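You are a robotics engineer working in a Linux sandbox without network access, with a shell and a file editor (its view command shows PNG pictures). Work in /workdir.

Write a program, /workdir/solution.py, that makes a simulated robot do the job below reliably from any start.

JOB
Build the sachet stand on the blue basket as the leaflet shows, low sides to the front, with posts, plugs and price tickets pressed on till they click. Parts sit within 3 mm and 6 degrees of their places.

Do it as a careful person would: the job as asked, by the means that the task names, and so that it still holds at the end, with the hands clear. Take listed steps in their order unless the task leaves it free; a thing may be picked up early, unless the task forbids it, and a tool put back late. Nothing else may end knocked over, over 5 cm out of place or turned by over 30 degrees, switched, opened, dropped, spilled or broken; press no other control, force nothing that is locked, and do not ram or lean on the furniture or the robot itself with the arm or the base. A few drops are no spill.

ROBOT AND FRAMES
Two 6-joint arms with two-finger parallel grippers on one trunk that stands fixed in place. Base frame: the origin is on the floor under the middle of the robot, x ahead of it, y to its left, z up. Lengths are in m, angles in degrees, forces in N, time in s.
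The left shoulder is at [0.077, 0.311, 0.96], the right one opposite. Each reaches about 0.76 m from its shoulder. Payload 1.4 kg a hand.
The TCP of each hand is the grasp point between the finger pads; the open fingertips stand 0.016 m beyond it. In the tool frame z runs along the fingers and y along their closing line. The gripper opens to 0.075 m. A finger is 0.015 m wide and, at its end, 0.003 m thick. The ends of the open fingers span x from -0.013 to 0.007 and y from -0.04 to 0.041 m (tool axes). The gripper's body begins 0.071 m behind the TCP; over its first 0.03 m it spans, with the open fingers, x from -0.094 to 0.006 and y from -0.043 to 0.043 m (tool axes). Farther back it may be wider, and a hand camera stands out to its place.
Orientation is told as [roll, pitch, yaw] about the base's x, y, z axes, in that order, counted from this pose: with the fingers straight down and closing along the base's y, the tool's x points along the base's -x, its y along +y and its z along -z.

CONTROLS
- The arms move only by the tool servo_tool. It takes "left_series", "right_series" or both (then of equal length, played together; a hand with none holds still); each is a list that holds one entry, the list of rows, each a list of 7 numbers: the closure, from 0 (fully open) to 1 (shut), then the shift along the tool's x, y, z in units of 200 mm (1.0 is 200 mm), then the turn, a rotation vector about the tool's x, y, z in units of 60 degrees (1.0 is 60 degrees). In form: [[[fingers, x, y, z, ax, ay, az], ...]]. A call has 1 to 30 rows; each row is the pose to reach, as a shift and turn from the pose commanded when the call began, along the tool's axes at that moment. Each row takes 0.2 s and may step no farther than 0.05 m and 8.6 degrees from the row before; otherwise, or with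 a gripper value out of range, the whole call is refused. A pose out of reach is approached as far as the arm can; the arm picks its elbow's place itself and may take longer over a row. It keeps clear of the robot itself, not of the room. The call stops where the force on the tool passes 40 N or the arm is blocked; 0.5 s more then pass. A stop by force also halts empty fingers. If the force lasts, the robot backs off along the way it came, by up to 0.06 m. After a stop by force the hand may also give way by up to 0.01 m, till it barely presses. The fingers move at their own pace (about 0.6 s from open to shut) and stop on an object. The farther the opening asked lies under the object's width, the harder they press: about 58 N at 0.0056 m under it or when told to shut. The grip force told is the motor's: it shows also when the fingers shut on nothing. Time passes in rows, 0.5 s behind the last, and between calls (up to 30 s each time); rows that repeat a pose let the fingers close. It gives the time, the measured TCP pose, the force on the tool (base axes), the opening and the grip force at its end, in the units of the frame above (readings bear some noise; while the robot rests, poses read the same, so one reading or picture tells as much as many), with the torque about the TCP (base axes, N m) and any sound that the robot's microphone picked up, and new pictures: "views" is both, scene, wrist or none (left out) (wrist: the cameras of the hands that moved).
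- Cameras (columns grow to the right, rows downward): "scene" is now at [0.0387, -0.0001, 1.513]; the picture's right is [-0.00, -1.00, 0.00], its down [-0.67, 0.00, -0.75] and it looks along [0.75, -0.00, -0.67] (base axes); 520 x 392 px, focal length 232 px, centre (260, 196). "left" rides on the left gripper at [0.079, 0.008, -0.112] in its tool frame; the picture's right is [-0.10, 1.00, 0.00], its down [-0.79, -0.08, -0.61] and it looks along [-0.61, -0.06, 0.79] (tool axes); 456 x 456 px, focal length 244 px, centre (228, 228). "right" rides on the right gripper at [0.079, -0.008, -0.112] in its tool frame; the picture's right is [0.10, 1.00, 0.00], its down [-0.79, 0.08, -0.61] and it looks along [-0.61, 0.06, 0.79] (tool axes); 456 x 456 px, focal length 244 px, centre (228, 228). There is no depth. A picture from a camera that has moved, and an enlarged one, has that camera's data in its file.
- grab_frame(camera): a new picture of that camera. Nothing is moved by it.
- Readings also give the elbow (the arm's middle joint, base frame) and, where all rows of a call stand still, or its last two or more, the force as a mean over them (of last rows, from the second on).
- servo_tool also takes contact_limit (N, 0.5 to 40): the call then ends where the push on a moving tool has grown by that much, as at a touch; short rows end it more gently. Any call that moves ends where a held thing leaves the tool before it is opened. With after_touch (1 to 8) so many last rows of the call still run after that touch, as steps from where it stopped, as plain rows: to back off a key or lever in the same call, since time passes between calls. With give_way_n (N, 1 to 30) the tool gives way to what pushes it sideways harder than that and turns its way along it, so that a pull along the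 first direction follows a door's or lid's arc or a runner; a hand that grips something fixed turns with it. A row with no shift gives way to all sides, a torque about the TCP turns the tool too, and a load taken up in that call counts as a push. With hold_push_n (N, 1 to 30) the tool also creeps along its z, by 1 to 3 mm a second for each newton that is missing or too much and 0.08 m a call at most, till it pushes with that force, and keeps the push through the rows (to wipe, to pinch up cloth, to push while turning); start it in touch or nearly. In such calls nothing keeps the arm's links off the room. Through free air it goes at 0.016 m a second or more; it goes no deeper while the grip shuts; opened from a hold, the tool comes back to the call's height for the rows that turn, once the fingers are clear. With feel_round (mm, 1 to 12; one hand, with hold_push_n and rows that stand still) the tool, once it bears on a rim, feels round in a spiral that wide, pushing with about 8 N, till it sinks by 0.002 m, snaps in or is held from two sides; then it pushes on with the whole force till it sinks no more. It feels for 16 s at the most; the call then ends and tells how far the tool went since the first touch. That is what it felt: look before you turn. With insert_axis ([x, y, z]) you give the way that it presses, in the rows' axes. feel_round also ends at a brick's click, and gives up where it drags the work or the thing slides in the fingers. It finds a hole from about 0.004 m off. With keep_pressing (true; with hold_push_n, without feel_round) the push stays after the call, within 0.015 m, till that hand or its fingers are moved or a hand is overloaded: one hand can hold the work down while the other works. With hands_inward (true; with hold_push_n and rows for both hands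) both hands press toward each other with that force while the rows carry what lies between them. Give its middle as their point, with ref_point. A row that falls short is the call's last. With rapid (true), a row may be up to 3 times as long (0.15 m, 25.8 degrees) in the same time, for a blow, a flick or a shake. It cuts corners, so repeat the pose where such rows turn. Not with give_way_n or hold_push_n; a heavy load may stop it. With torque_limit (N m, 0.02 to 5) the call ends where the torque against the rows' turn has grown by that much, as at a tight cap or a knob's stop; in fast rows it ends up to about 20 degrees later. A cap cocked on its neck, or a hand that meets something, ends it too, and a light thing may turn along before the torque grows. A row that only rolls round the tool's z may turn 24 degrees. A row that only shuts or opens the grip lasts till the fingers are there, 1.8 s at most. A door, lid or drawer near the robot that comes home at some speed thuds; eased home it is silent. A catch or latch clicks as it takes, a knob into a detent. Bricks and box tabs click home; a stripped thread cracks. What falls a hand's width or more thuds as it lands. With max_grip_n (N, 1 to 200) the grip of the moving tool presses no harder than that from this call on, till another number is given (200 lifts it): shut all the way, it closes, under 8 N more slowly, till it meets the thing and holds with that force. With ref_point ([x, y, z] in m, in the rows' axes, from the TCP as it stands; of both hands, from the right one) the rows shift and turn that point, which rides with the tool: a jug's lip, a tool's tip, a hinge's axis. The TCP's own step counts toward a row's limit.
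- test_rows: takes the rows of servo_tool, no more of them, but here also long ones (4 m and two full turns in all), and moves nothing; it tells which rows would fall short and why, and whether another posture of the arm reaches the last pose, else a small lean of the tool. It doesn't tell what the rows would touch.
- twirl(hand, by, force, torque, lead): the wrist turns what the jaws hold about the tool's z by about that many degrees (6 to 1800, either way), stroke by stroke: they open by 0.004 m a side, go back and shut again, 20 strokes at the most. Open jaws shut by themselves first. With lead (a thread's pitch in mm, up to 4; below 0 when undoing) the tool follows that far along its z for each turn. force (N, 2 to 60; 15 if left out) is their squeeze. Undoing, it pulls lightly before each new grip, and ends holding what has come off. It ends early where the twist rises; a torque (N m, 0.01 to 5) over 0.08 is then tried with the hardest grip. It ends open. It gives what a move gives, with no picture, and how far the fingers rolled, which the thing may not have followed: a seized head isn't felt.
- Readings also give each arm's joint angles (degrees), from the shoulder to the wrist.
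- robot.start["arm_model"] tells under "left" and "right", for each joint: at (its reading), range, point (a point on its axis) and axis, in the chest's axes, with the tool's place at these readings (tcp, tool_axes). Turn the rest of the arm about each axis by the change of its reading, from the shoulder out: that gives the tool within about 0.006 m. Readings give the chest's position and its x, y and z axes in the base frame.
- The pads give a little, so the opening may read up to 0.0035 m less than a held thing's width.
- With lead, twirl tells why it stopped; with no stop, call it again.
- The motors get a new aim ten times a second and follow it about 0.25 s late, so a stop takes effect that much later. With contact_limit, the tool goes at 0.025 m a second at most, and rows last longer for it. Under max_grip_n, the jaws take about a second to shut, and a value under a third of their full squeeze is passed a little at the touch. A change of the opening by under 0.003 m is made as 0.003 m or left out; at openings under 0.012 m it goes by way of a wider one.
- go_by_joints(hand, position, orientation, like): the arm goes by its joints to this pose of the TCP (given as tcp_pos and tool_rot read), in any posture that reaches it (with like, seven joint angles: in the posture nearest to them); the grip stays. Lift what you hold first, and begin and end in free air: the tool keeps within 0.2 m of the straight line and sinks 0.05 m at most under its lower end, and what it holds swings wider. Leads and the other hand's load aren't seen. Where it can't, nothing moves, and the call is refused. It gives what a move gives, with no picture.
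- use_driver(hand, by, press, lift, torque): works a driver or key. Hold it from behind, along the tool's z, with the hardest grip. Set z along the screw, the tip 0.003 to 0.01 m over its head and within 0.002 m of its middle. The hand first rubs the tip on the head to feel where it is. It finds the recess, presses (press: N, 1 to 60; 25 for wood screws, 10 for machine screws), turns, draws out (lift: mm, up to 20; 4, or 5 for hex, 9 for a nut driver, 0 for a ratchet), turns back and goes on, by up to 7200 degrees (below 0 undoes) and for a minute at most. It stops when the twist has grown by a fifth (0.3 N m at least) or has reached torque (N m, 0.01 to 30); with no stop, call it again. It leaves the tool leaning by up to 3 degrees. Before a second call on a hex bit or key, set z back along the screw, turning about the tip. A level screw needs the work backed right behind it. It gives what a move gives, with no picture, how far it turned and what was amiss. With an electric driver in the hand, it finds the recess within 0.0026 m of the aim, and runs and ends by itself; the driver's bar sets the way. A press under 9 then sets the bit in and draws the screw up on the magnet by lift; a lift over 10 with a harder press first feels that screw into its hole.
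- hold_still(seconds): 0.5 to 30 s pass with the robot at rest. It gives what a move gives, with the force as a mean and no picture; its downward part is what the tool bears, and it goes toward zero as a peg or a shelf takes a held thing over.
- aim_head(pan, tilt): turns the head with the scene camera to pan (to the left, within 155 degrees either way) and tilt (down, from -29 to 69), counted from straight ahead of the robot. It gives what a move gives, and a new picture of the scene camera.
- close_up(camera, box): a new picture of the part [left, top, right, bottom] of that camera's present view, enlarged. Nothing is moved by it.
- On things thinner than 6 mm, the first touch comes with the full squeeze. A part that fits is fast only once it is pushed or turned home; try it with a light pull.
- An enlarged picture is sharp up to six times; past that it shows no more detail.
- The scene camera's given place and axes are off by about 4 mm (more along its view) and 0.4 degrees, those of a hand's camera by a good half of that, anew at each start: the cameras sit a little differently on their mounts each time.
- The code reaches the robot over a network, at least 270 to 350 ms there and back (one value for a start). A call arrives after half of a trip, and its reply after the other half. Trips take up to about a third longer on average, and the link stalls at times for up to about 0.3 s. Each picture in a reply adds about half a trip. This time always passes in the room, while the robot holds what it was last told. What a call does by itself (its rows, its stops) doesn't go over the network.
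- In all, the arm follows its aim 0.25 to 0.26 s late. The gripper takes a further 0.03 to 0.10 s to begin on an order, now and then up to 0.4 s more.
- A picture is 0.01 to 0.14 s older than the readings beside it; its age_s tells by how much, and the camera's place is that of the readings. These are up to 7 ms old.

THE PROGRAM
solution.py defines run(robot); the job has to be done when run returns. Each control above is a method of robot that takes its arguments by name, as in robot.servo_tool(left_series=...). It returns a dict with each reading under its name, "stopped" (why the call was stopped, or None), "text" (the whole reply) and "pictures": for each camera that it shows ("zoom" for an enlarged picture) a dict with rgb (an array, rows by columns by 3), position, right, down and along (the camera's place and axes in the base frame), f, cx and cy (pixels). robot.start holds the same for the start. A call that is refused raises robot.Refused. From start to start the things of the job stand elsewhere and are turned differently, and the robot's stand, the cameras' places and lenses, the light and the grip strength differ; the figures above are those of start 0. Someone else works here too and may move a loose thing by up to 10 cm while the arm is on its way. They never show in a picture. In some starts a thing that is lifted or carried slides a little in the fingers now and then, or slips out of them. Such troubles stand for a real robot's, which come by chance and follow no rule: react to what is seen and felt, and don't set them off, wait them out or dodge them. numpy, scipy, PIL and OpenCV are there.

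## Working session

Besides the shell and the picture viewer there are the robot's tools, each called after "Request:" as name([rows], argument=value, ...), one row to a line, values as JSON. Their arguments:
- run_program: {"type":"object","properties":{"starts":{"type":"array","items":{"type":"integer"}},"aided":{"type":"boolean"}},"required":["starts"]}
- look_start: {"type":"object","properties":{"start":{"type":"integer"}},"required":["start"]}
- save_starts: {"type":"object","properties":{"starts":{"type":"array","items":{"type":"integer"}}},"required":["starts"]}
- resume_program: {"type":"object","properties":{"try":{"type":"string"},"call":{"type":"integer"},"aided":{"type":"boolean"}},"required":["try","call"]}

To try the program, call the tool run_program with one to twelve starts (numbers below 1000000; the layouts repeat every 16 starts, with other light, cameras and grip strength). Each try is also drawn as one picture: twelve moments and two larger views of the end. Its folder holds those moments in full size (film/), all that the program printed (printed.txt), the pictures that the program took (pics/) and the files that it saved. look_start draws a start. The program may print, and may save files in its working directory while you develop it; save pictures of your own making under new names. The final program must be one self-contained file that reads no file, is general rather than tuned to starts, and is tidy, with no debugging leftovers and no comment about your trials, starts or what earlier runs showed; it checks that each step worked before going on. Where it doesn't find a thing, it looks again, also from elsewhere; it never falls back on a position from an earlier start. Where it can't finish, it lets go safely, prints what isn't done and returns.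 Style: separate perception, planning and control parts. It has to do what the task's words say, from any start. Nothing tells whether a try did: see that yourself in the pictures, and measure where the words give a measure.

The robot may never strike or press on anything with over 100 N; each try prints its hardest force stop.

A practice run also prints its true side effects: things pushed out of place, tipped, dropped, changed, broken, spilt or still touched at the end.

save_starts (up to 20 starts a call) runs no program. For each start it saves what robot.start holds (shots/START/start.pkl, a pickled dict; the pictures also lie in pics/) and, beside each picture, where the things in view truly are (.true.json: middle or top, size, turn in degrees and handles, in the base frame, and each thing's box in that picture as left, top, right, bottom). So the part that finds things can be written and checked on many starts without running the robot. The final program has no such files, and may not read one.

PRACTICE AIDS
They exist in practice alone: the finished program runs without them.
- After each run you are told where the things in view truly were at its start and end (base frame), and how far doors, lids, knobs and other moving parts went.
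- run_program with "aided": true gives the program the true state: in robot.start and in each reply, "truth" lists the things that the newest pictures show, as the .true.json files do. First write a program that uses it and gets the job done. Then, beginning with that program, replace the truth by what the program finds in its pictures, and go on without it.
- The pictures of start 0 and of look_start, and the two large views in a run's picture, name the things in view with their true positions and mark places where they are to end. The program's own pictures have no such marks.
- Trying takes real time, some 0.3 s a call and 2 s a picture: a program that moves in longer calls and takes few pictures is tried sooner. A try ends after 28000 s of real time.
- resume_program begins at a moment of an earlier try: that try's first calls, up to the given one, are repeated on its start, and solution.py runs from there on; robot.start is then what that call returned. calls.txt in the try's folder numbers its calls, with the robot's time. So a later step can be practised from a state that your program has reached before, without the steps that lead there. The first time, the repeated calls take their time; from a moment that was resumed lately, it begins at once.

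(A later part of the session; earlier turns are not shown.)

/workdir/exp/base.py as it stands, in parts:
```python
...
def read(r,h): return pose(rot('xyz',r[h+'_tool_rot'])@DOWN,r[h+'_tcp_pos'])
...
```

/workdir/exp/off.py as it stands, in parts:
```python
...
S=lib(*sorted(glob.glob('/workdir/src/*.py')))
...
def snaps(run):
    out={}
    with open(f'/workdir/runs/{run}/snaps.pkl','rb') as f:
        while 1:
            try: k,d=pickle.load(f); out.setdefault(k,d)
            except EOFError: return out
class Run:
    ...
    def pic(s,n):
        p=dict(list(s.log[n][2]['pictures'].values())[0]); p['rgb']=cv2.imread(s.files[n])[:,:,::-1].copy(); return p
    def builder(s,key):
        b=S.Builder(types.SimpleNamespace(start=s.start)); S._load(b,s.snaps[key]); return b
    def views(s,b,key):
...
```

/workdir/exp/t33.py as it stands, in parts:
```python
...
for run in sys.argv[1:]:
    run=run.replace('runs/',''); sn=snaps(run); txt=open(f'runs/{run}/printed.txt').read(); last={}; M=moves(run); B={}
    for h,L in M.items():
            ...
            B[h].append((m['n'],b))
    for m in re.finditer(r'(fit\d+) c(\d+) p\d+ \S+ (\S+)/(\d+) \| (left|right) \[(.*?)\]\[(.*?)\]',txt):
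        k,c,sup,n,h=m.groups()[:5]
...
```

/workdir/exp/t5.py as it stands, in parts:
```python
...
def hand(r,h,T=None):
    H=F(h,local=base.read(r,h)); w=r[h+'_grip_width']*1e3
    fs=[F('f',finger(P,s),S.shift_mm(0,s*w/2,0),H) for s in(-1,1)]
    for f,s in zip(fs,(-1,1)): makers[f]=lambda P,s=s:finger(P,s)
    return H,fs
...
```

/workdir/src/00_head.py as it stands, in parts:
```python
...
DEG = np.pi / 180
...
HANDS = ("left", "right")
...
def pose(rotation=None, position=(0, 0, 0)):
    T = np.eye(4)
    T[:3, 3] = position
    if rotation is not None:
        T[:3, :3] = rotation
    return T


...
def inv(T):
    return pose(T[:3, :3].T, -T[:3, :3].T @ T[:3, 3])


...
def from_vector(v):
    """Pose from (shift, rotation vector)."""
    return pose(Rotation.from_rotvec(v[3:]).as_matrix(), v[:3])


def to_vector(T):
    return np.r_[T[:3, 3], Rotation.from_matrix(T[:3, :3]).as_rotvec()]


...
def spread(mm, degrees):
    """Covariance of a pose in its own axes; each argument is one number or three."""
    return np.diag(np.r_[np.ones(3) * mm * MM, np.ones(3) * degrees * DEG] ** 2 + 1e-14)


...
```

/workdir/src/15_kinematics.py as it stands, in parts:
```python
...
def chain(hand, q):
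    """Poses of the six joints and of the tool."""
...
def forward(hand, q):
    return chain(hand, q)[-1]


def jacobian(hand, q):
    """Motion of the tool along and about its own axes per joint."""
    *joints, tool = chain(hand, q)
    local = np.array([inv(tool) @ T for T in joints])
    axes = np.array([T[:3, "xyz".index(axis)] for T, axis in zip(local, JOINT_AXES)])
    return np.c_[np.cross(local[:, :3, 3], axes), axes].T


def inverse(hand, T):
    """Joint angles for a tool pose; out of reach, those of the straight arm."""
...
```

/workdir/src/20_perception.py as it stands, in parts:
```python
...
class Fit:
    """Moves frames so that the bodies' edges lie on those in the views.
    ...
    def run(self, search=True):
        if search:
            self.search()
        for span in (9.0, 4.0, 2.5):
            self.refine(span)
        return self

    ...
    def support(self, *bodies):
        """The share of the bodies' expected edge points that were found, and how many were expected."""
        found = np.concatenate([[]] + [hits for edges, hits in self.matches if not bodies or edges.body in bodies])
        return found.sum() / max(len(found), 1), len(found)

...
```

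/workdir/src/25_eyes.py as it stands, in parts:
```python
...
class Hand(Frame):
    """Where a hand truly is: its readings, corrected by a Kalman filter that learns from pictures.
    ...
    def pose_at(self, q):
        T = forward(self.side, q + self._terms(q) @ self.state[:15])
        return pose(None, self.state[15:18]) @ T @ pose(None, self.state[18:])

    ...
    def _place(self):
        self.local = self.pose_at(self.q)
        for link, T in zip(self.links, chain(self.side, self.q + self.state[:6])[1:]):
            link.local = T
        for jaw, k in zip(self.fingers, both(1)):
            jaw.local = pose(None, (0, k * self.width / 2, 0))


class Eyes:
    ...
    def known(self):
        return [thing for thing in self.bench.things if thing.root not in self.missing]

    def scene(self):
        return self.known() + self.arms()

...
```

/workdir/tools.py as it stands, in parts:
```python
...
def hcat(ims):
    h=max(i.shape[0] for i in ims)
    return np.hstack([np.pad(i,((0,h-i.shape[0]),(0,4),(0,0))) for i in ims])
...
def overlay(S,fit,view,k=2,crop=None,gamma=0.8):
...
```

View /tmp/m.png

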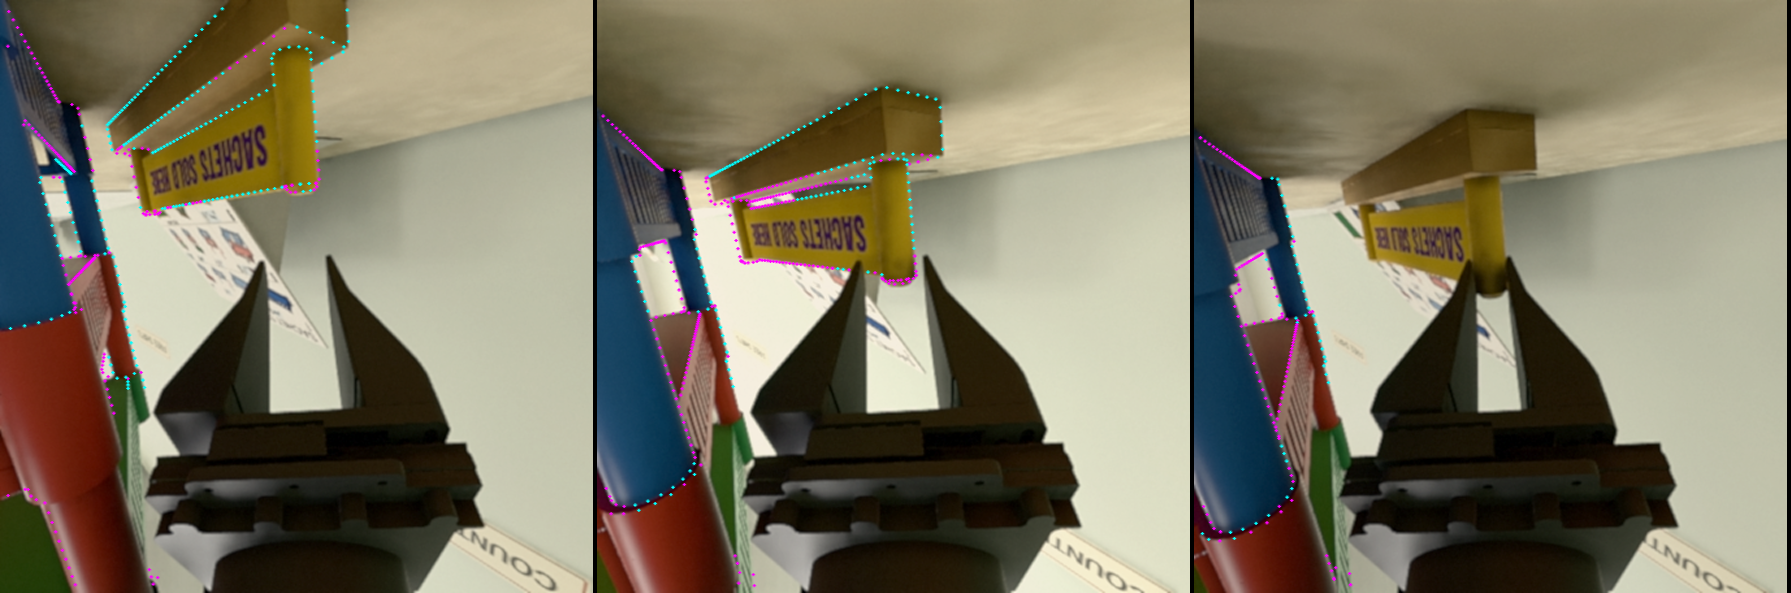

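```bash
cd /workdir && cat > exp/t30.py <<'E'
from off import *
R=Run('014_start1')
ims=[]; rng=np.random.default_rng(1)
for key in ('fit147','fit148'):
    b=R.builder('fit147'); b2=R.builder(key); hand,views=R.views(b,key); rack=b.bench.things[3]; hand.q=b2.hands[0].q; hand._place(); a=hand.world; res=[]
    for t in range(14):
        hand.local=a@S.from_vector(np.r_[0.01,-0.005,0,0,0,0]+rng.normal(size=6)*[.008,.005,.005,.02,.02,.02])
        for _ in range(2): fit=S.Fit(views,b.eyes.known(),b.eyes.scene(),{hand:S.spread(6,2)}).run(_==0)
        res.append((fit.support()[0],hand.local,fit))
    res.sort(key=lambda r:-r[0])
    for r in res[:4]: print(round(r[0],2),S.to_vector(S.inv(a)@r[1])*[1e3,1e3,1e3,57,57,57])
    hand.local=res[0][1]; ims.append(overlay(S,res[0][2],views[0],2.2)[:800,:700])
cv2.imwrite('/tmp/m.png',hcat(ims))
print({k:v for k,v in R.pic(720).items() if k!='rgb'})
E
./py exp/t30.py; grep "| left" runs/014_start1/printed.txt | sed -E 's/ +/ /g' | cut -d'|' -f1,2 | awk 'NR<4||NR%3==0' | head -22
```

```text
0.54 [10.61 -6.5  -4.26 -0.24  0.95 -0.38]
0.53 [10.61 -6.58 -4.32 -0.28  0.95 -0.36]
0.53 [10.6  -6.57 -4.31 -0.28  0.96 -0.36]
0.53 [10.61 -6.57 -4.31 -0.28  0.96 -0.37]
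0.34 [13.35 -9.19 -4.57 -0.05  1.18 -0.24]
0.33 [13.35 -9.2  -4.57 -0.05  1.16 -0.23]
0.33 [13.35 -9.21 -4.58 -0.08  1.17 -0.23]
0.33 [13.35 -9.2  -4.59 -0.07  1.17 -0.24]
{'position': array([0.66, 0.14, 0.84]), 'right': array([0.71, 0.68, 0.18]), 'down': array([-0.36,  0.13,  0.92]), 'along': array([ 0.6 , -0.72,  0.34]), 'f': 244.1, 'cx': 228.0, 'cy': 228.0, 'age_s': 0.12}
 fit010 c14 p7 1.2s 0.83/589 | left [-1.2 6.1 1.8][-0.2 4.8 -3.1]
 fit011 c14 p7 0.9s 0.84/649 | left [-0.8 0.8 -2.1][-0. -0. -0.] 
 fit012 c14 p7 0.8s 0.84/649 | left [-0.8 0.7 -2.1][-0. -0. -0.] 
 fit049 c183 p63 0.8s 0.70/524 | left [ 0.1 -0.8 0.1][0.1 0.1 0.1] 
 fit052 c196 p70 1.0s 0.78/1591 | left [ 2. 0.1 -0.7][ 0.1 -0. 0.1] 
 fit055 c226 p77 0.5s 0.76/464 | left [-0.9 -0.1 -0.5][-0. -0.1 0. ] 
 fit058 c246 p82 0.4s 0.87/390 | left [ 0.1 1.3 -0.5][-0.3 0.1 -0.2] 
 fit061 c260 p87 1.1s 0.70/629 | left [ 0.7 3.1 -1.9][-0.4 0.2 0.3] 
 fit064 c269 p91 0.6s 0.78/544 | left [-1.3 -0.3 -0. ][-0.1 -0.2 0.1] 
 fit067 c288 p96 0.1s 0.87/78 | left [-0.5 1.3 -0.4][-0.2 -0. -0.1] 
 fit070 c304 p100 0.6s 0.66/327 | left [ 0.9 -1.3 -3.3][0.4 0.2 0.2] 
 fit073 c328 p106 1.7s 0.88/1022 | left [ 1.6 0.8 -0.7][-0.2 0.2 0.1] 
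 fit108 c506 p164 0.5s 0.73/399 | left [ 0.5 0. -0.2][-0. 0. -0.] 
 fit111 c519 p171 1.1s 0.80/1116 | left [-0.3 3.4 0.4][ 0.1 0. -0.1] 
 fit114 c549 p178 1.8s 0.78/1161 | left [ 1.1 -1.4 -1. ][0.2 0.3 0.1] 
 fit117 c562 p181 0.2s 0.88/180 | left [-0.2 0.3 -0. ][-0. -0. -0.1] 
 fit120 c575 p188 1.5s 0.71/1998 | left [-1.3 2.1 1.6][ 0.1 -0.2 -0. ] 
 fit123 c593 p192 3.5s 0.68/2104 | left [ 2.4 -5. -1.3][0.2 0.4 0.2] 
 fit149 c736 p231 0.5s 0.18/394 | left [ 1.3 -0.7 0.1][0.1 0.1 0. ] 
 fit178 c762 p249 0.4s 0.39/223 | left [-13.6 11.1 -2.5][-1.6 -2.1 -0.6] 
 fit192 c773 p256 0.2s 0.39/220 | left [-13.7 11. -2.2][-1.6 -2.2 -0.6] 
 fit209 c795 p270 0.4s 0.39/219 | left [-13.7 10.9 -1.9][-1.6 -2.2 -0.7] 
```

View /tmp/m.png

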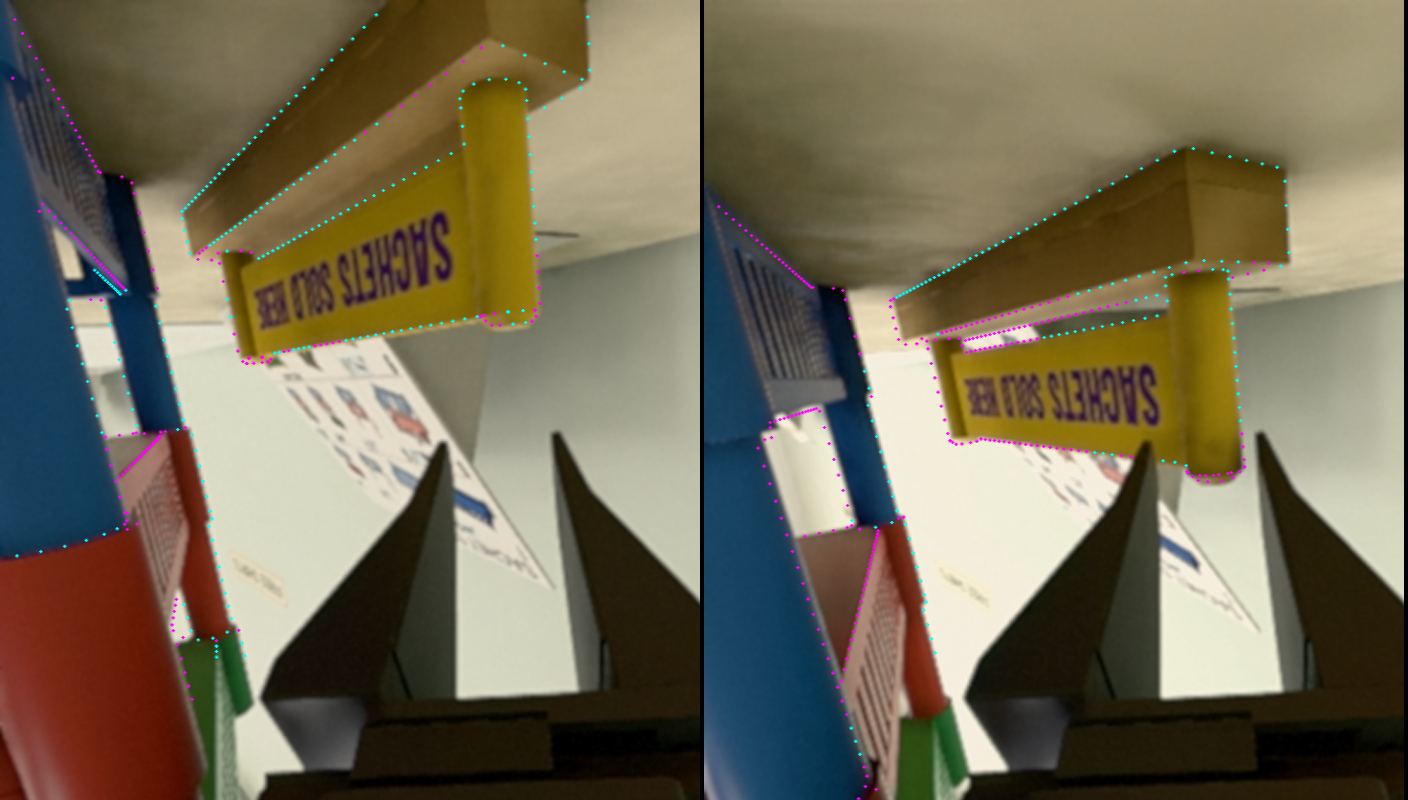

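```bash
cd /workdir && cat > exp/t34.py <<'E'
from off import *
import re
D={}
for run in sys.argv[1:]:
    run=run.replace('runs/',''); sn=snaps(run); txt=open(f'runs/{run}/printed.txt').read(); keys=list(sn)
    for m in re.finditer(r'(fit\d+) c(\d+) p\d+ \S+ (\S+)/(\d+) \| (left|right) \[(.*?)\]\[(.*?)\]',txt):
        k,c,sup,n,h=m.groups()[:5]
        if k not in sn or k==keys[-1] or float(sup)<.68 or int(n)<250: continue
        v,cam,_,a=sn[k]['hands'][S.HANDS.index(h)]; v2=sn[keys[keys.index(k)+1]]['hands'][S.HANDS.index(h)][0]
        H=S.Hand.__new__(S.Hand); H.side=h; H.state=v2['state']
        lead=S.inverse(h,a['command'])-v['q']
        if run=='014_start4' and h=='left': lead*=0
        D.setdefault((run,h),[]).append((v['q']-lead*[.36,.055,.055,.055,.09,.055],H.pose_at(v['q']),a['load'][0],sn[k]['things'][0][0][:2,3]))
pickle.dump(D,open('/tmp/poses.pkl','wb'))
E
./py exp/t34.py runs/014_start{0,1,4,5,10,12} runs/012_start3; cat > exp/t35.py <<'E'
from off import *
D=pickle.load(open('/tmp/poses.pkl','rb')); DEG=S.DEG; MID=S.Hand.MIDDLE
true={'0':(635,-45),'1':(613,-67),'4':(602,-68),'5':(607,-54),'10':(620,-71),'12':(601,-56)}
W=np.r_[[1/.7e-3]*3,[1/(.12*DEG)]*3]
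def feats(h,q,load,spec):
    lev=np.sin(np.cumsum(q[1:4]))*[.26,.25,.2]; I=np.eye(6)
    F=dict(off=I*DEG,slope=np.diag(q-MID)*DEG,sag=I[:,1:4]*np.cumsum(lev[::-1])[::-1]*DEG,quad=np.diag((q-MID)**2)*DEG)
    for k in (1,2,3,5): F['s%d'%k]=np.c_[np.diag(np.sin(k*q)),np.diag(np.cos(k*q))]*DEG
    return np.hstack([F[k]*s for k,s in spec.items()])
def solve(h,L,spec,base=(8,8,1),tool=2):
    n=feats(h,L[0][0],0,spec).shape[1]; x=np.zeros(n+9)
    for it in range(3):
        A=[];y=[]
        for q,T,load,_ in L:
            F=feats(h,q,load,spec); qq=q+F@x[:n]; P=S.pose(None,x[n:n+3]*base*1e-3)@S.forward(h,qq)@S.from_vector(x[n+3:]*np.r_[[tool*1e-3]*3,[.25*DEG]*3])
            A.append(np.c_[S.jacobian(h,qq)@F,np.r_[P[:3,:3].T*base*1e-3,np.zeros((3,3))],np.diag(np.r_[[tool*1e-3]*3,[.25*DEG]*3])]*W[:,None]); y.append(S.to_vector(S.inv(P)@T)*W)
        A=np.vstack(A)/2;y=np.concatenate(y)/2; H=A.T@A+np.eye(len(x)); dx=np.linalg.solve(H,A.T@y-x); x+=dx
    r=y-A@dx
    return x,n,(r.reshape(-1,6)*2).std(0)*[.7,.7,.7,.12,.12,.12],r@r+x@x+np.linalg.slogdet(H)[1]
if __name__=='__main__':
  for spec in (dict(off=2.5),dict(off=2.5,sag=1.5),dict(off=2.5,slope=.7),dict(off=2.5,slope=.7,sag=1.5),dict(off=2.5,s1=.7,sag=1.5),dict(off=2.5,slope=.7,sag=1.5,s2=.3),dict(off=2.5,slope=.7,sag=1.5,s5=.1)):
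    out=[solve(h,L,spec) for (run,h),L in D.items()]; print(spec,np.mean([o[2] for o in out],0),round(sum(o[3] for o in out)))
  for (run,h),L in D.items():
    x,n,r,c=solve(h,L,dict(off=2.5,slope=.7,sag=1.5)); print(run[9:],h[0],len(L),'off',(x[:6]*2.5).round(1),'sl',(x[6:12]*.7).round(1),'sag',(x[12:15]*1.5).round(1),'base',(x[15:18]*[8,8,1]).round(),'true',(D[run,'right'][0][3]*1e3-true.get(run[9:],np.nan)).round(),'tool',(x[18:21]*2).round(1))
E
./py exp/t35.py
```

```text
{'off': 2.5} [1.11 1.12 1.18 0.18 0.2  0.19] 5338
{'off': 2.5, 'sag': 1.5} [0.97 1.09 1.04 0.18 0.13 0.19] 4673
{'off': 2.5, 'slope': 0.7} [0.97 1.05 0.93 0.17 0.13 0.18] 4605
{'off': 2.5, 'slope': 0.7, 'sag': 1.5} [0.95 1.06 0.89 0.17 0.12 0.18] 4568
{'off': 2.5, 's1': 0.7, 'sag': 1.5} [0.9  1.01 0.86 0.16 0.12 0.17] 4460
{'off': 2.5, 'slope': 0.7, 'sag': 1.5, 's2': 0.3} [0.87 0.99 0.84 0.16 0.12 0.17] 4447
{'off': 2.5, 'slope': 0.7, 'sag': 1.5, 's5': 0.1} [0.85 0.97 0.8  0.16 0.11 0.17] 4375
0 l 79 off [-0.1  0.1  0.9  1.5  0.1  2.6] sl [-0.2  0.5 -0.2  0.   0.2 -0.4] sag [-0.4  0.4  2.1] base [13. -1.  0.] true [1. 0.] tool [-0.6 -0.6 -0.8]
0 r 36 off [-0.5 -0.7 -0.1  0.3 -0.9 -1.2] sl [ 0.1  0.8  0.1 -0.3 -0.5  0. ] sag [0.7 0.9 0.8] base [ 4. -0. -0.] true [1. 0.] tool [ 2.1  0.6 -0.4]
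1 r 74 off [ 0.2  0.   0.2  0.5  1.4 -2.9] sl [-0.   1.   0.1 -0.1  0.1 -0.2] sag [-0.6  1.1  1.9] base [8. 3. 0.] true [ 6. -2.] tool [ 0.   0.6 -0.1]
1 l 37 off [-0.2  1.4 -0.9  5.2 -0.2 -3.4] sl [ 0.2  0.3 -0.2  0.1 -0.2 -0.6] sag [-2.   0.7  2.5] base [22.  0. -1.] true [ 6. -2.] tool [ 3.1  2.  -0.9]
4 r 129 off [ 0.1 -0.1  0.7  3.   1.5 -0.7] sl [-0.1  0.3 -0.2 -0.1 -0.1  0. ] sag [ 0.2 -0.   3.3] base [ 7.  1. -1.] true [-6. -3.] tool [-0.   1.6 -0.5]
4 l 34 off [-0.3 -2.5  3.  -5.8  0.5  1.9] sl [ 0.3  0.6 -0.3 -0.3  0.  -0.6] sag [ 1.2  0.2 -1.1] base [-17.   2.   0.] true [-6. -3.] tool [-0.2  0.1 -1.2]
5 r 101 off [-0.2  0.7 -0.1  3.1 -0.8  1.9] sl [ 0.2  0.6 -0.3 -0.5 -0.4  0. ] sag [-1.7  1.8  1.7] base [21.  1. -1.] true [7. 4.] tool [ 0.2 -1.5 -1. ]
5 l 66 off [-0.3 -0.5  0.6 -3.3 -0.7 -0.3] sl [ 0.   0.5 -0.2 -0.2 -0.   0.2] sag [ 0.1 -0.4 -1.6] base [-6.  2.  1.] true [7. 4.] tool [ 1.5  2.1 -0.6]
10 r 99 off [ 1.   0.6  0.3  3.   2.7 -2.2] sl [ 0.   0.5 -0.3 -0.2 -0.4  0.3] sag [-1.  -0.1  2.6] base [ 7.  3. -2.] true [-8.  1.] tool [ 0.7 -0.1 -2.2]
10 l 26 off [ 0.5 -0.5  1.1 -1.4  0.6 -1.8] sl [ 0.1  0.4 -0.3 -0.3 -0.3 -0.3] sag [-0.3 -0.1  0.3] base [-14.   1.  -0.] true [-8.  1.] tool [ 0.4 -1.1 -1.1]
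12 l 63 off [ 0.1  0.2  1.2 -0.1 -0.7 -2.3] sl [-0.1  0.4 -0.2  0.  -0.3 -0.1] sag [-0.7 -0.4  1.1] base [ 1. -1.  1.] true [-3.  2.] tool [-0.8 -0.7 -1.9]
12 r 55 off [ 0.9 -1.1  0.  -4.2  0.  -4.1] sl [ 0.   0.9  0.4  0.1 -0.4  0.1] sag [1.5 1.4 0.4] base [-14.  -5.  -0.] true [-3.  2.] tool [-0.1 -0.2 -1.8]
3 r 104 off [-0.1  0.3 -0.1  1.3  0.4  2.2] sl [-0.1  0.7  0.1  0.1 -0.5 -0. ] sag [-0.5  0.8  1.8] base [ 6. -1. -0.] true [nan nan] tool [-0.8  0.9  0.1]
3 l 32 off [ 0.3 -0.5  0.8 -1.7  0.5 -0.3] sl [ 0.1  0.3 -0.2 -0.1 -0.3 -0.3] sag [-0.1  0.2  0.2] base [-3. -0.  0.] true [nan nan] tool [ 0.7 -0.1 -1.2]
```

```bash
cd /workdir && cat > exp/t36.py <<'E'
from t35 import *
def solve(h,L,spec,base=(8,8,1),tool=2,trot=.25,brot=0):
    n=feats(h,L[0][0],0,spec).shape[1]; x=np.zeros(n+12); ts=np.r_[[tool*1e-3]*3,[trot*DEG]*3]
    for it in range(3):
        A=[];y=[]
        for q,T,load,_ in L:
            F=feats(h,q,load,spec); qq=q+F@x[:n]; P=S.pose(None,x[n:n+3]*base*1e-3)@S.forward(h,qq)@S.from_vector(x[n+3:n+9]*ts); P[:3,:3]=S.Rotation.from_rotvec(x[-3:]*brot*DEG).as_matrix()@P[:3,:3]
            A.append(np.c_[S.jacobian(h,qq)@F,np.r_[P[:3,:3].T*base*1e-3,np.zeros((3,3))],np.diag(ts),np.r_[np.zeros((3,3)),P[:3,:3].T*brot*DEG]]*W[:,None]); y.append(S.to_vector(S.inv(P)@T)*W)
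        A=np.vstack(A)/2;y=np.concatenate(y)/2; H=A.T@A+np.eye(len(x)); dx=np.linalg.solve(H,A.T@y-x); x+=dx
    r=y-A@dx
    return x,n,(r.reshape(-1,6)*2).std(0)*[.7,.7,.7,.12,.12,.12],r@r+x@x+np.linalg.slogdet(H)[1]
if __name__=='__main__':
  for spec in (dict(off=2.5),dict(off=2.5,slope=.7,sag=1.5)):
    for kw in (dict(trot=3),dict(brot=3),dict(trot=3,brot=3,tool=6),dict(base=(8,8,8))):
        out=[solve(h,L,spec,**kw) for (run,h),L in D.items()]; print(spec,kw,np.mean([o[2] for o in out],0),round(sum(o[3] for o in out)))
  for (run,h),L in D.items():
    x,n,r,c=solve(h,L,dict(off=2.5,slope=.7,sag=1.5),trot=3,brot=3,base=(8,8,3)); print(run[9:],h[0],'off',(x[:6]*2.5).round(1),'sl',(x[6:12]*.7).round(1),'sag',(x[12:15]*1.5).round(1),'base',(x[15:18]*[8,8,3]).round(),'true',(D[run,'right'][0][3]*1e3-true.get(run[9:],np.nan)).round(),'tool',(x[18:21]*2).round(1),(x[21:]*3).round(1))
E
./py exp/t36.py | sed -E 's/ +/ /g'
```

```text
{'off': 2.5} {'trot': 3} [1.11 1.12 1.16 0.18 0.2 0.19] 5438
{'off': 2.5} {'brot': 3} [1.07 1.06 1.2 0.15 0.14 0.12] 4291
{'off': 2.5} {'trot': 3, 'brot': 3, 'tool': 6} [1.07 1.06 1.18 0.15 0.14 0.12] 4430
{'off': 2.5} {'base': (8, 8, 8)} [1.09 1.13 1.14 0.18 0.2 0.19] 5313
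{'off': 2.5, 'slope': 0.7, 'sag': 1.5} {'trot': 3} [0.95 1.05 0.89 0.17 0.12 0.18] 4668
{'off': 2.5, 'slope': 0.7, 'sag': 1.5} {'brot': 3} [0.91 1.04 0.93 0.13 0.09 0.1 ] 3877
{'off': 2.5, 'slope': 0.7, 'sag': 1.5} {'trot': 3, 'brot': 3, 'tool': 6} [0.92 1.03 0.92 0.13 0.09 0.1 ] 4045
{'off': 2.5, 'slope': 0.7, 'sag': 1.5} {'base': (8, 8, 8)} [0.94 1.06 0.88 0.17 0.12 0.18] 4579
0 l off [-0. 0.5 0.5 1.7 0.4 1.3] sl [-0.2 0.4 -0.1 0. 0.3 -0.6] sag [-0.4 0.5 2. ] base [13. -0. 1.] true [1. 0.] tool [-1. 0.4 -1. ] [ 0.2 0.5 1.1 0.1 -1. 0.1]
0 r off [-0.6 -0.4 -0.5 0.9 -1.3 -0.4] sl [ 0.1 0.7 0.3 -0. -0.5 -0.3] sag [1. 0.7 0.6] base [ 4. -1. 0.] true [1. 0.] tool [ 0.5 -0. -1.6] [-0.1 0.2 -0.5 -0.1 -0.8 -0. ]
1 r off [ 0.2 0.6 -0.3 0.9 1.3 -1.5] sl [-0.1 1. 0.3 0.2 -0.3 -0.3] sag [-0.9 1.3 2. ] base [8. 2. 1.] true [ 6. -2.] tool [-1.5 -0.4 -1.1] [-0.2 0.2 -1.3 0.1 -1.1 -0.2]
1 l off [-0.4 0.7 -0.3 5.4 -0.5 -0.7] sl [ 0.3 0.5 -0.3 0.1 0.2 -0.7] sag [-1.8 0.1 2.5] base [24. -0. -5.] true [ 6. -2.] tool [ 2.3 0.7 -2.1] [-0.1 0.5 -2.3 -0.6 -0.4 0.4]
4 r off [0.1 0.1 0.3 3.4 1.1 0.2] sl [-0.1 0.2 -0.1 0. -0.1 -0.3] sag [ 0.4 -0.2 3.1] base [ 7. 0. -1.] true [-6. -3.] tool [-1.1 0.4 -1.4] [ 0.1 0.4 -0.4 -0.2 -1.1 0.3]
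4 l off [-0.4 -2.2 2.8 -5.5 0.3 1.2] sl [ 0.3 0.6 -0.3 -0.3 -0.1 -0.3] sag [ 1. 0.3 -0.8] base [-17. 2. 2.] true [-6. -3.] tool [-0.6 0.4 -0.8] [ 0.6 -0. 1. -0.2 -0.4 0.4]
5 r off [-0. 1. -0.4 3.5 -0.9 0.1] sl [ 0.2 0.5 -0.2 -0.3 -0.5 -0.1] sag [-1.5 1.7 1.5] base [22. 1. -1.] true [7. 4.] tool [-1.3 -1. -2.6] [ 0.3 0.1 1.9 0. -0.9 -0.2]
5 l off [-0.4 0.1 0.8 -3.5 -0.7 0.5] sl [ 0.1 0.5 -0.3 -0.2 0.1 0. ] sag [-1.1 0. -0.8] base [-4. 3. 3.] true [7. 4.] tool [ 1.6 0.9 -0.8] [ 0.2 0.1 -0.8 -0.2 -0.4 0.2]
10 r off [ 1. 1.1 -0.2 3.2 2.2 -1.5] sl [-0. 0.4 0. 0.2 -0.1 -0.2] sag [-0.9 -0. 2.9] base [ 8. 2. -2.] true [-8. 1.] tool [-0.7 -1.1 -4.5] [-0.2 0.3 -0.4 -0.3 -1.4 -0.3]
10 l off [ 0.5 -0.5 1.1 -1. 0.7 -1.5] sl [ 0.1 0.4 -0.3 -0.3 -0.4 -0.1] sag [-0.3 -0.2 0.3] base [-13. 1. -0.] true [-8. 1.] tool [-0.7 -1. -1.3] [ 0.2 -0. -0.4 -0. -0.6 0.2]
12 l off [ 0.2 0.7 0.9 0.1 -0.5 -1.7] sl [ 0. 0.4 -0.2 0.1 -0.3 -0.1] sag [-1.2 0.1 1.5] base [ 1. -1. 3.] true [-3. 2.] tool [-1.2 -1.1 -1.7] [ 0.4 0.1 -0.5 0. -0.8 0.3]
12 r off [ 1. -1. -0.1 -4.2 -0.4 -3. ] sl [-0. 0.9 0.6 0.3 -0.3 -0. ] sag [1.8 1.2 0.1] base [-14. -6. -1.] true [-3. 2.] tool [-0.4 -1.7 -2.4] [-0.3 0.1 -1.4 -0.3 -0.3 -0.8]
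3 r off [-0.1 0.8 -0.6 1.8 0.1 1.6] sl [-0.1 0.6 0.2 0.2 -0.7 -0.2] sag [-0.7 1. 2.1] base [ 6. -1. 1.] true [nan nan] tool [-2.1 0.8 -0.5] [-0. 0.1 0.9 -0. -1. 0. ]
3 l off [ 0.3 -0.3 0.8 -1.5 0.3 -0.2] sl [ 0.2 0.3 -0.3 -0.1 -0.3 -0.3] sag [-0.4 0.1 0.4] base [-2. -1. 0.] true [nan nan] tool [ 0.2 -0.1 -1.3] [ 0.3 0.1 -0. -0.2 -0.4 0.2]
```

```bash
cd /workdir && cat > exp/t37.py <<'E'
from t35 import *
def solve(h,L,spec,base=(8,8,1),tool=2,trot=.25,brot=0,jrot=0,link=0,tilt=0):
    n=feats(h,L[0][0],0,spec).shape[1]; x=np.zeros(n+9+3+6+4+2); ts=np.r_[[tool*1e-3]*3,[trot*DEG]*3]
    for it in range(3):
        A=[];y=[]
        for q,T,load,_ in L:
            F=feats(h,q,load,spec); qq=q+F@x[:n]; ch=S.chain(h,qq); P=ch[-1]; J=S.jacobian(h,qq); Rt=P[:3,:3].T; Z=np.zeros((3,3))
            G=np.c_[np.r_[Rt*base*1e-3,Z],np.diag(ts),np.r_[Z,Rt*brot*DEG],np.r_[0*J[:3],J[3:]]*jrot*DEG,np.r_[Rt@np.array([ch[0][:3,0]]+[c[:3,2] for c in ch[1:4]]).T*link*1e-3,np.zeros((3,4))],np.r_[Rt@np.cross(np.eye(3)[:2],P[:3,3]-[.6,0,.74]).T,Rt[:,:2]]*tilt*DEG]
            P=P@S.from_vector(G@x[n:])
            A.append(np.c_[J@F,G]*W[:,None]); y.append(S.to_vector(S.inv(P)@T)*W)
        A=np.vstack(A)/2;y=np.concatenate(y)/2; H=A.T@A+np.eye(len(x)); dx=np.linalg.solve(H,A.T@y-x); x+=dx
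    r=y-A@dx
    return x,n,(r.reshape(-1,6)*2).std(0)*[.7,.7,.7,.12,.12,.12],r@r+x@x+np.linalg.slogdet(H)[1]
if __name__=='__main__':
  for spec in (dict(off=2.5,slope=.7,sag=1.5),):
    for kw in (dict(),dict(base=(15,5,2)),dict(jrot=2.5),dict(jrot=2.5,brot=1),dict(link=5),dict(tilt=.7),dict(tilt=.7,brot=.7),dict(brot=.7,link=5),dict(brot=.7,base=(15,5,2))):
        out=[solve(h,L,spec,**kw) for (run,h),L in D.items()]; print(kw,np.mean([o[2] for o in out],0),round(sum(o[3] for o in out)))
  for (run,h),L in D.items():
    x,n,r,c=solve(h,L,dict(off=2.5,slope=.7,sag=1.5),brot=1,jrot=2.5,link=5); print(run[9:],h[0],'off',(x[:6]*2.5).round(1),'sag',(x[12:15]*1.5).round(1),'base',(x[15:18]*[8,8,1]).round(),'true',(D[run,'right'][0][3]*1e3-true.get(run[9:],np.nan)).round(),'brot',x[24:27].round(1),'jrot',(x[27:33]*2.5).round(1),(x[33:37]*5).round())
E
./py exp/t37.py | sed -E 's/ +/ /g'
```

```text
{} [0.94 1.06 0.89 0.17 0.12 0.18] 4568
{'base': (15, 5, 2)} [0.94 1.06 0.89 0.17 0.12 0.18] 4545
{'jrot': 2.5} [0.86 1.06 0.91 0.17 0.12 0.17] 4620
{'jrot': 2.5, 'brot': 1} [0.86 1.04 0.91 0.13 0.09 0.1 ] 3887
{'link': 5} [0.92 1.03 0.85 0.18 0.11 0.17] 4568
{'tilt': 0.7} [0.56 0.89 0.58 0.14 0.09 0.11] 3082
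{'tilt': 0.7, 'brot': 0.7} [0.53 0.89 0.57 0.13 0.09 0.1 ] 3080
{'brot': 0.7, 'link': 5} [0.86 1.03 0.89 0.13 0.08 0.1 ] 3796
{'brot': 0.7, 'base': (15, 5, 2)} [0.91 1.04 0.92 0.13 0.09 0.1 ] 3757
0 l off [0. 0.2 0.4 1.3 0.6 1.6] sag [0.2 0.4 1.6] base [14. -0. -0.] true [1. 0.] brot [ 0.1 -1. 0. ] jrot [ 0. 0.3 0.3 0.3 -0.3 0.8] [-5. 1. 0. -0.]
0 r off [-0.4 0.7 -0.8 1.2 -0.7 -0.2] sag [-0. 0.4 0.6] base [ 6. -0. -0.] true [1. 0.] brot [-0.3 -0.9 -0. ] jrot [-0.1 -0.1 -0.1 -0.1 -0.8 -0.5] [-3. 3. -0. -2.]
1 r off [ 0. 0.3 -0.9 0.9 0. -2. ] sag [0.4 1.3 1.1] base [ 9. 2. -0.] true [ 6. -2.] brot [ 0.1 -1.1 0. ] jrot [ 0. 0.2 0.2 0.2 1.1 -0.9] [-7. 3. 1. 0.]
1 l off [-0.1 -0.4 -0.7 4.6 0.1 -1.1] sag [0.7 0.6 1.7] base [22. -0. -0.] true [ 6. -2.] brot [-0.8 -0.5 0. ] jrot [ 0.1 0.6 0.6 0.6 -0.9 -1.9] [-3. -5. 2. 2.]
4 r off [ 0.1 0.3 -0.3 3.3 1. 0.1] sag [ 1. -0.2 2.8] base [ 8. 1. -1.] true [-6. -3.] brot [-0.3 -1.1 0. ] jrot [ 0.2 0.1 0.1 0.1 0. -0.2] [-6. 2. 1. 0.]
4 l off [-0.3 -1.2 2.3 -5.2 0.3 1.6] sag [-0.3 0.4 0. ] base [-16. 0. -0.] true [-6. -3.] brot [ 0.1 -0.5 0. ] jrot [ 0.2 -0.1 -0.1 -0.1 0.6 0.3] [-2. 4. -3. -0.]
5 r off [-0. 1.1 -0.8 3.3 -0.8 0.3] sag [-1.2 1.9 1.1] base [22. 1. -1.] true [7. 4.] brot [ 0. -0.9 -0. ] jrot [-0.3 0.1 0.1 0.1 -0.2 1.7] [-4. 1. 1. -0.]
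5 l off [-0.5 -0.3 0.3 -3.2 -1.8 0. ] sag [-0.4 0.2 -0.2] base [-3. 1. 1.] true [7. 4.] brot [-0.1 -0.4 0.1] jrot [ 0.3 0. 0. 0. 1.2 -0.4] [-2. -0. -2. 3.]
10 r off [ 1. 0.6 -0.6 3.8 2.6 -1.1] sag [0. 0.4 1.5] base [ 8. 2. -1.] true [-8. 1.] brot [-0.2 -1.4 -0. ] jrot [-0.2 -0. -0. -0. -0.5 -0.7] [-7. 1. 3. 6.]
10 l off [ 0.6 -0.3 1. -1.6 1.9 -1.1] sag [-0.3 -0.2 0.3] base [-13. 2. -0.] true [-8. 1.] brot [-0.1 -0.6 -0. ] jrot [-0. 0.2 0.2 0.2 -1.2 -0.7] [-2. 1. 1. -2.]
12 l off [ 0.2 -0.1 0.8 -0.7 0.3 -1.8] sag [0. 0.2 0.6] base [2. 1. 0.] true [-3. 2.] brot [-0.2 -1. 0. ] jrot [ 0.1 0.5 0.5 0.5 -0.8 -0.5] [-5. 2. 1. 1.]
12 r off [ 1. -0. -0.3 -3.9 -0.3 -3.1] sag [0.6 1. 0.4] base [-13. -6. -0.] true [-3. 2.] brot [-0.4 -0.4 -0.1] jrot [-0.6 -0.1 -0.1 -0.1 -0.2 -1.1] [-3. 4. 0. 0.]
3 r off [-0.1 0.1 -0.8 1.5 -0.3 1.4] sag [0.6 1.1 1. ] base [ 6. -2. -0.] true [nan nan] brot [ 0. -1. -0.] jrot [-0. 0.3 0.3 0.3 0.4 0.9] [-5. 1. 1. 2.]
3 l off [ 0.3 -0.4 0.5 -2. 0.5 -0.2] sag [0. 0.3 0.4] base [-2. -0. -0.] true [nan nan] brot [-0.2 -0.6 0. ] jrot [ 0. 0.3 0.3 0.3 -0. -0.2] [-3. 0. -0. 0.]
```

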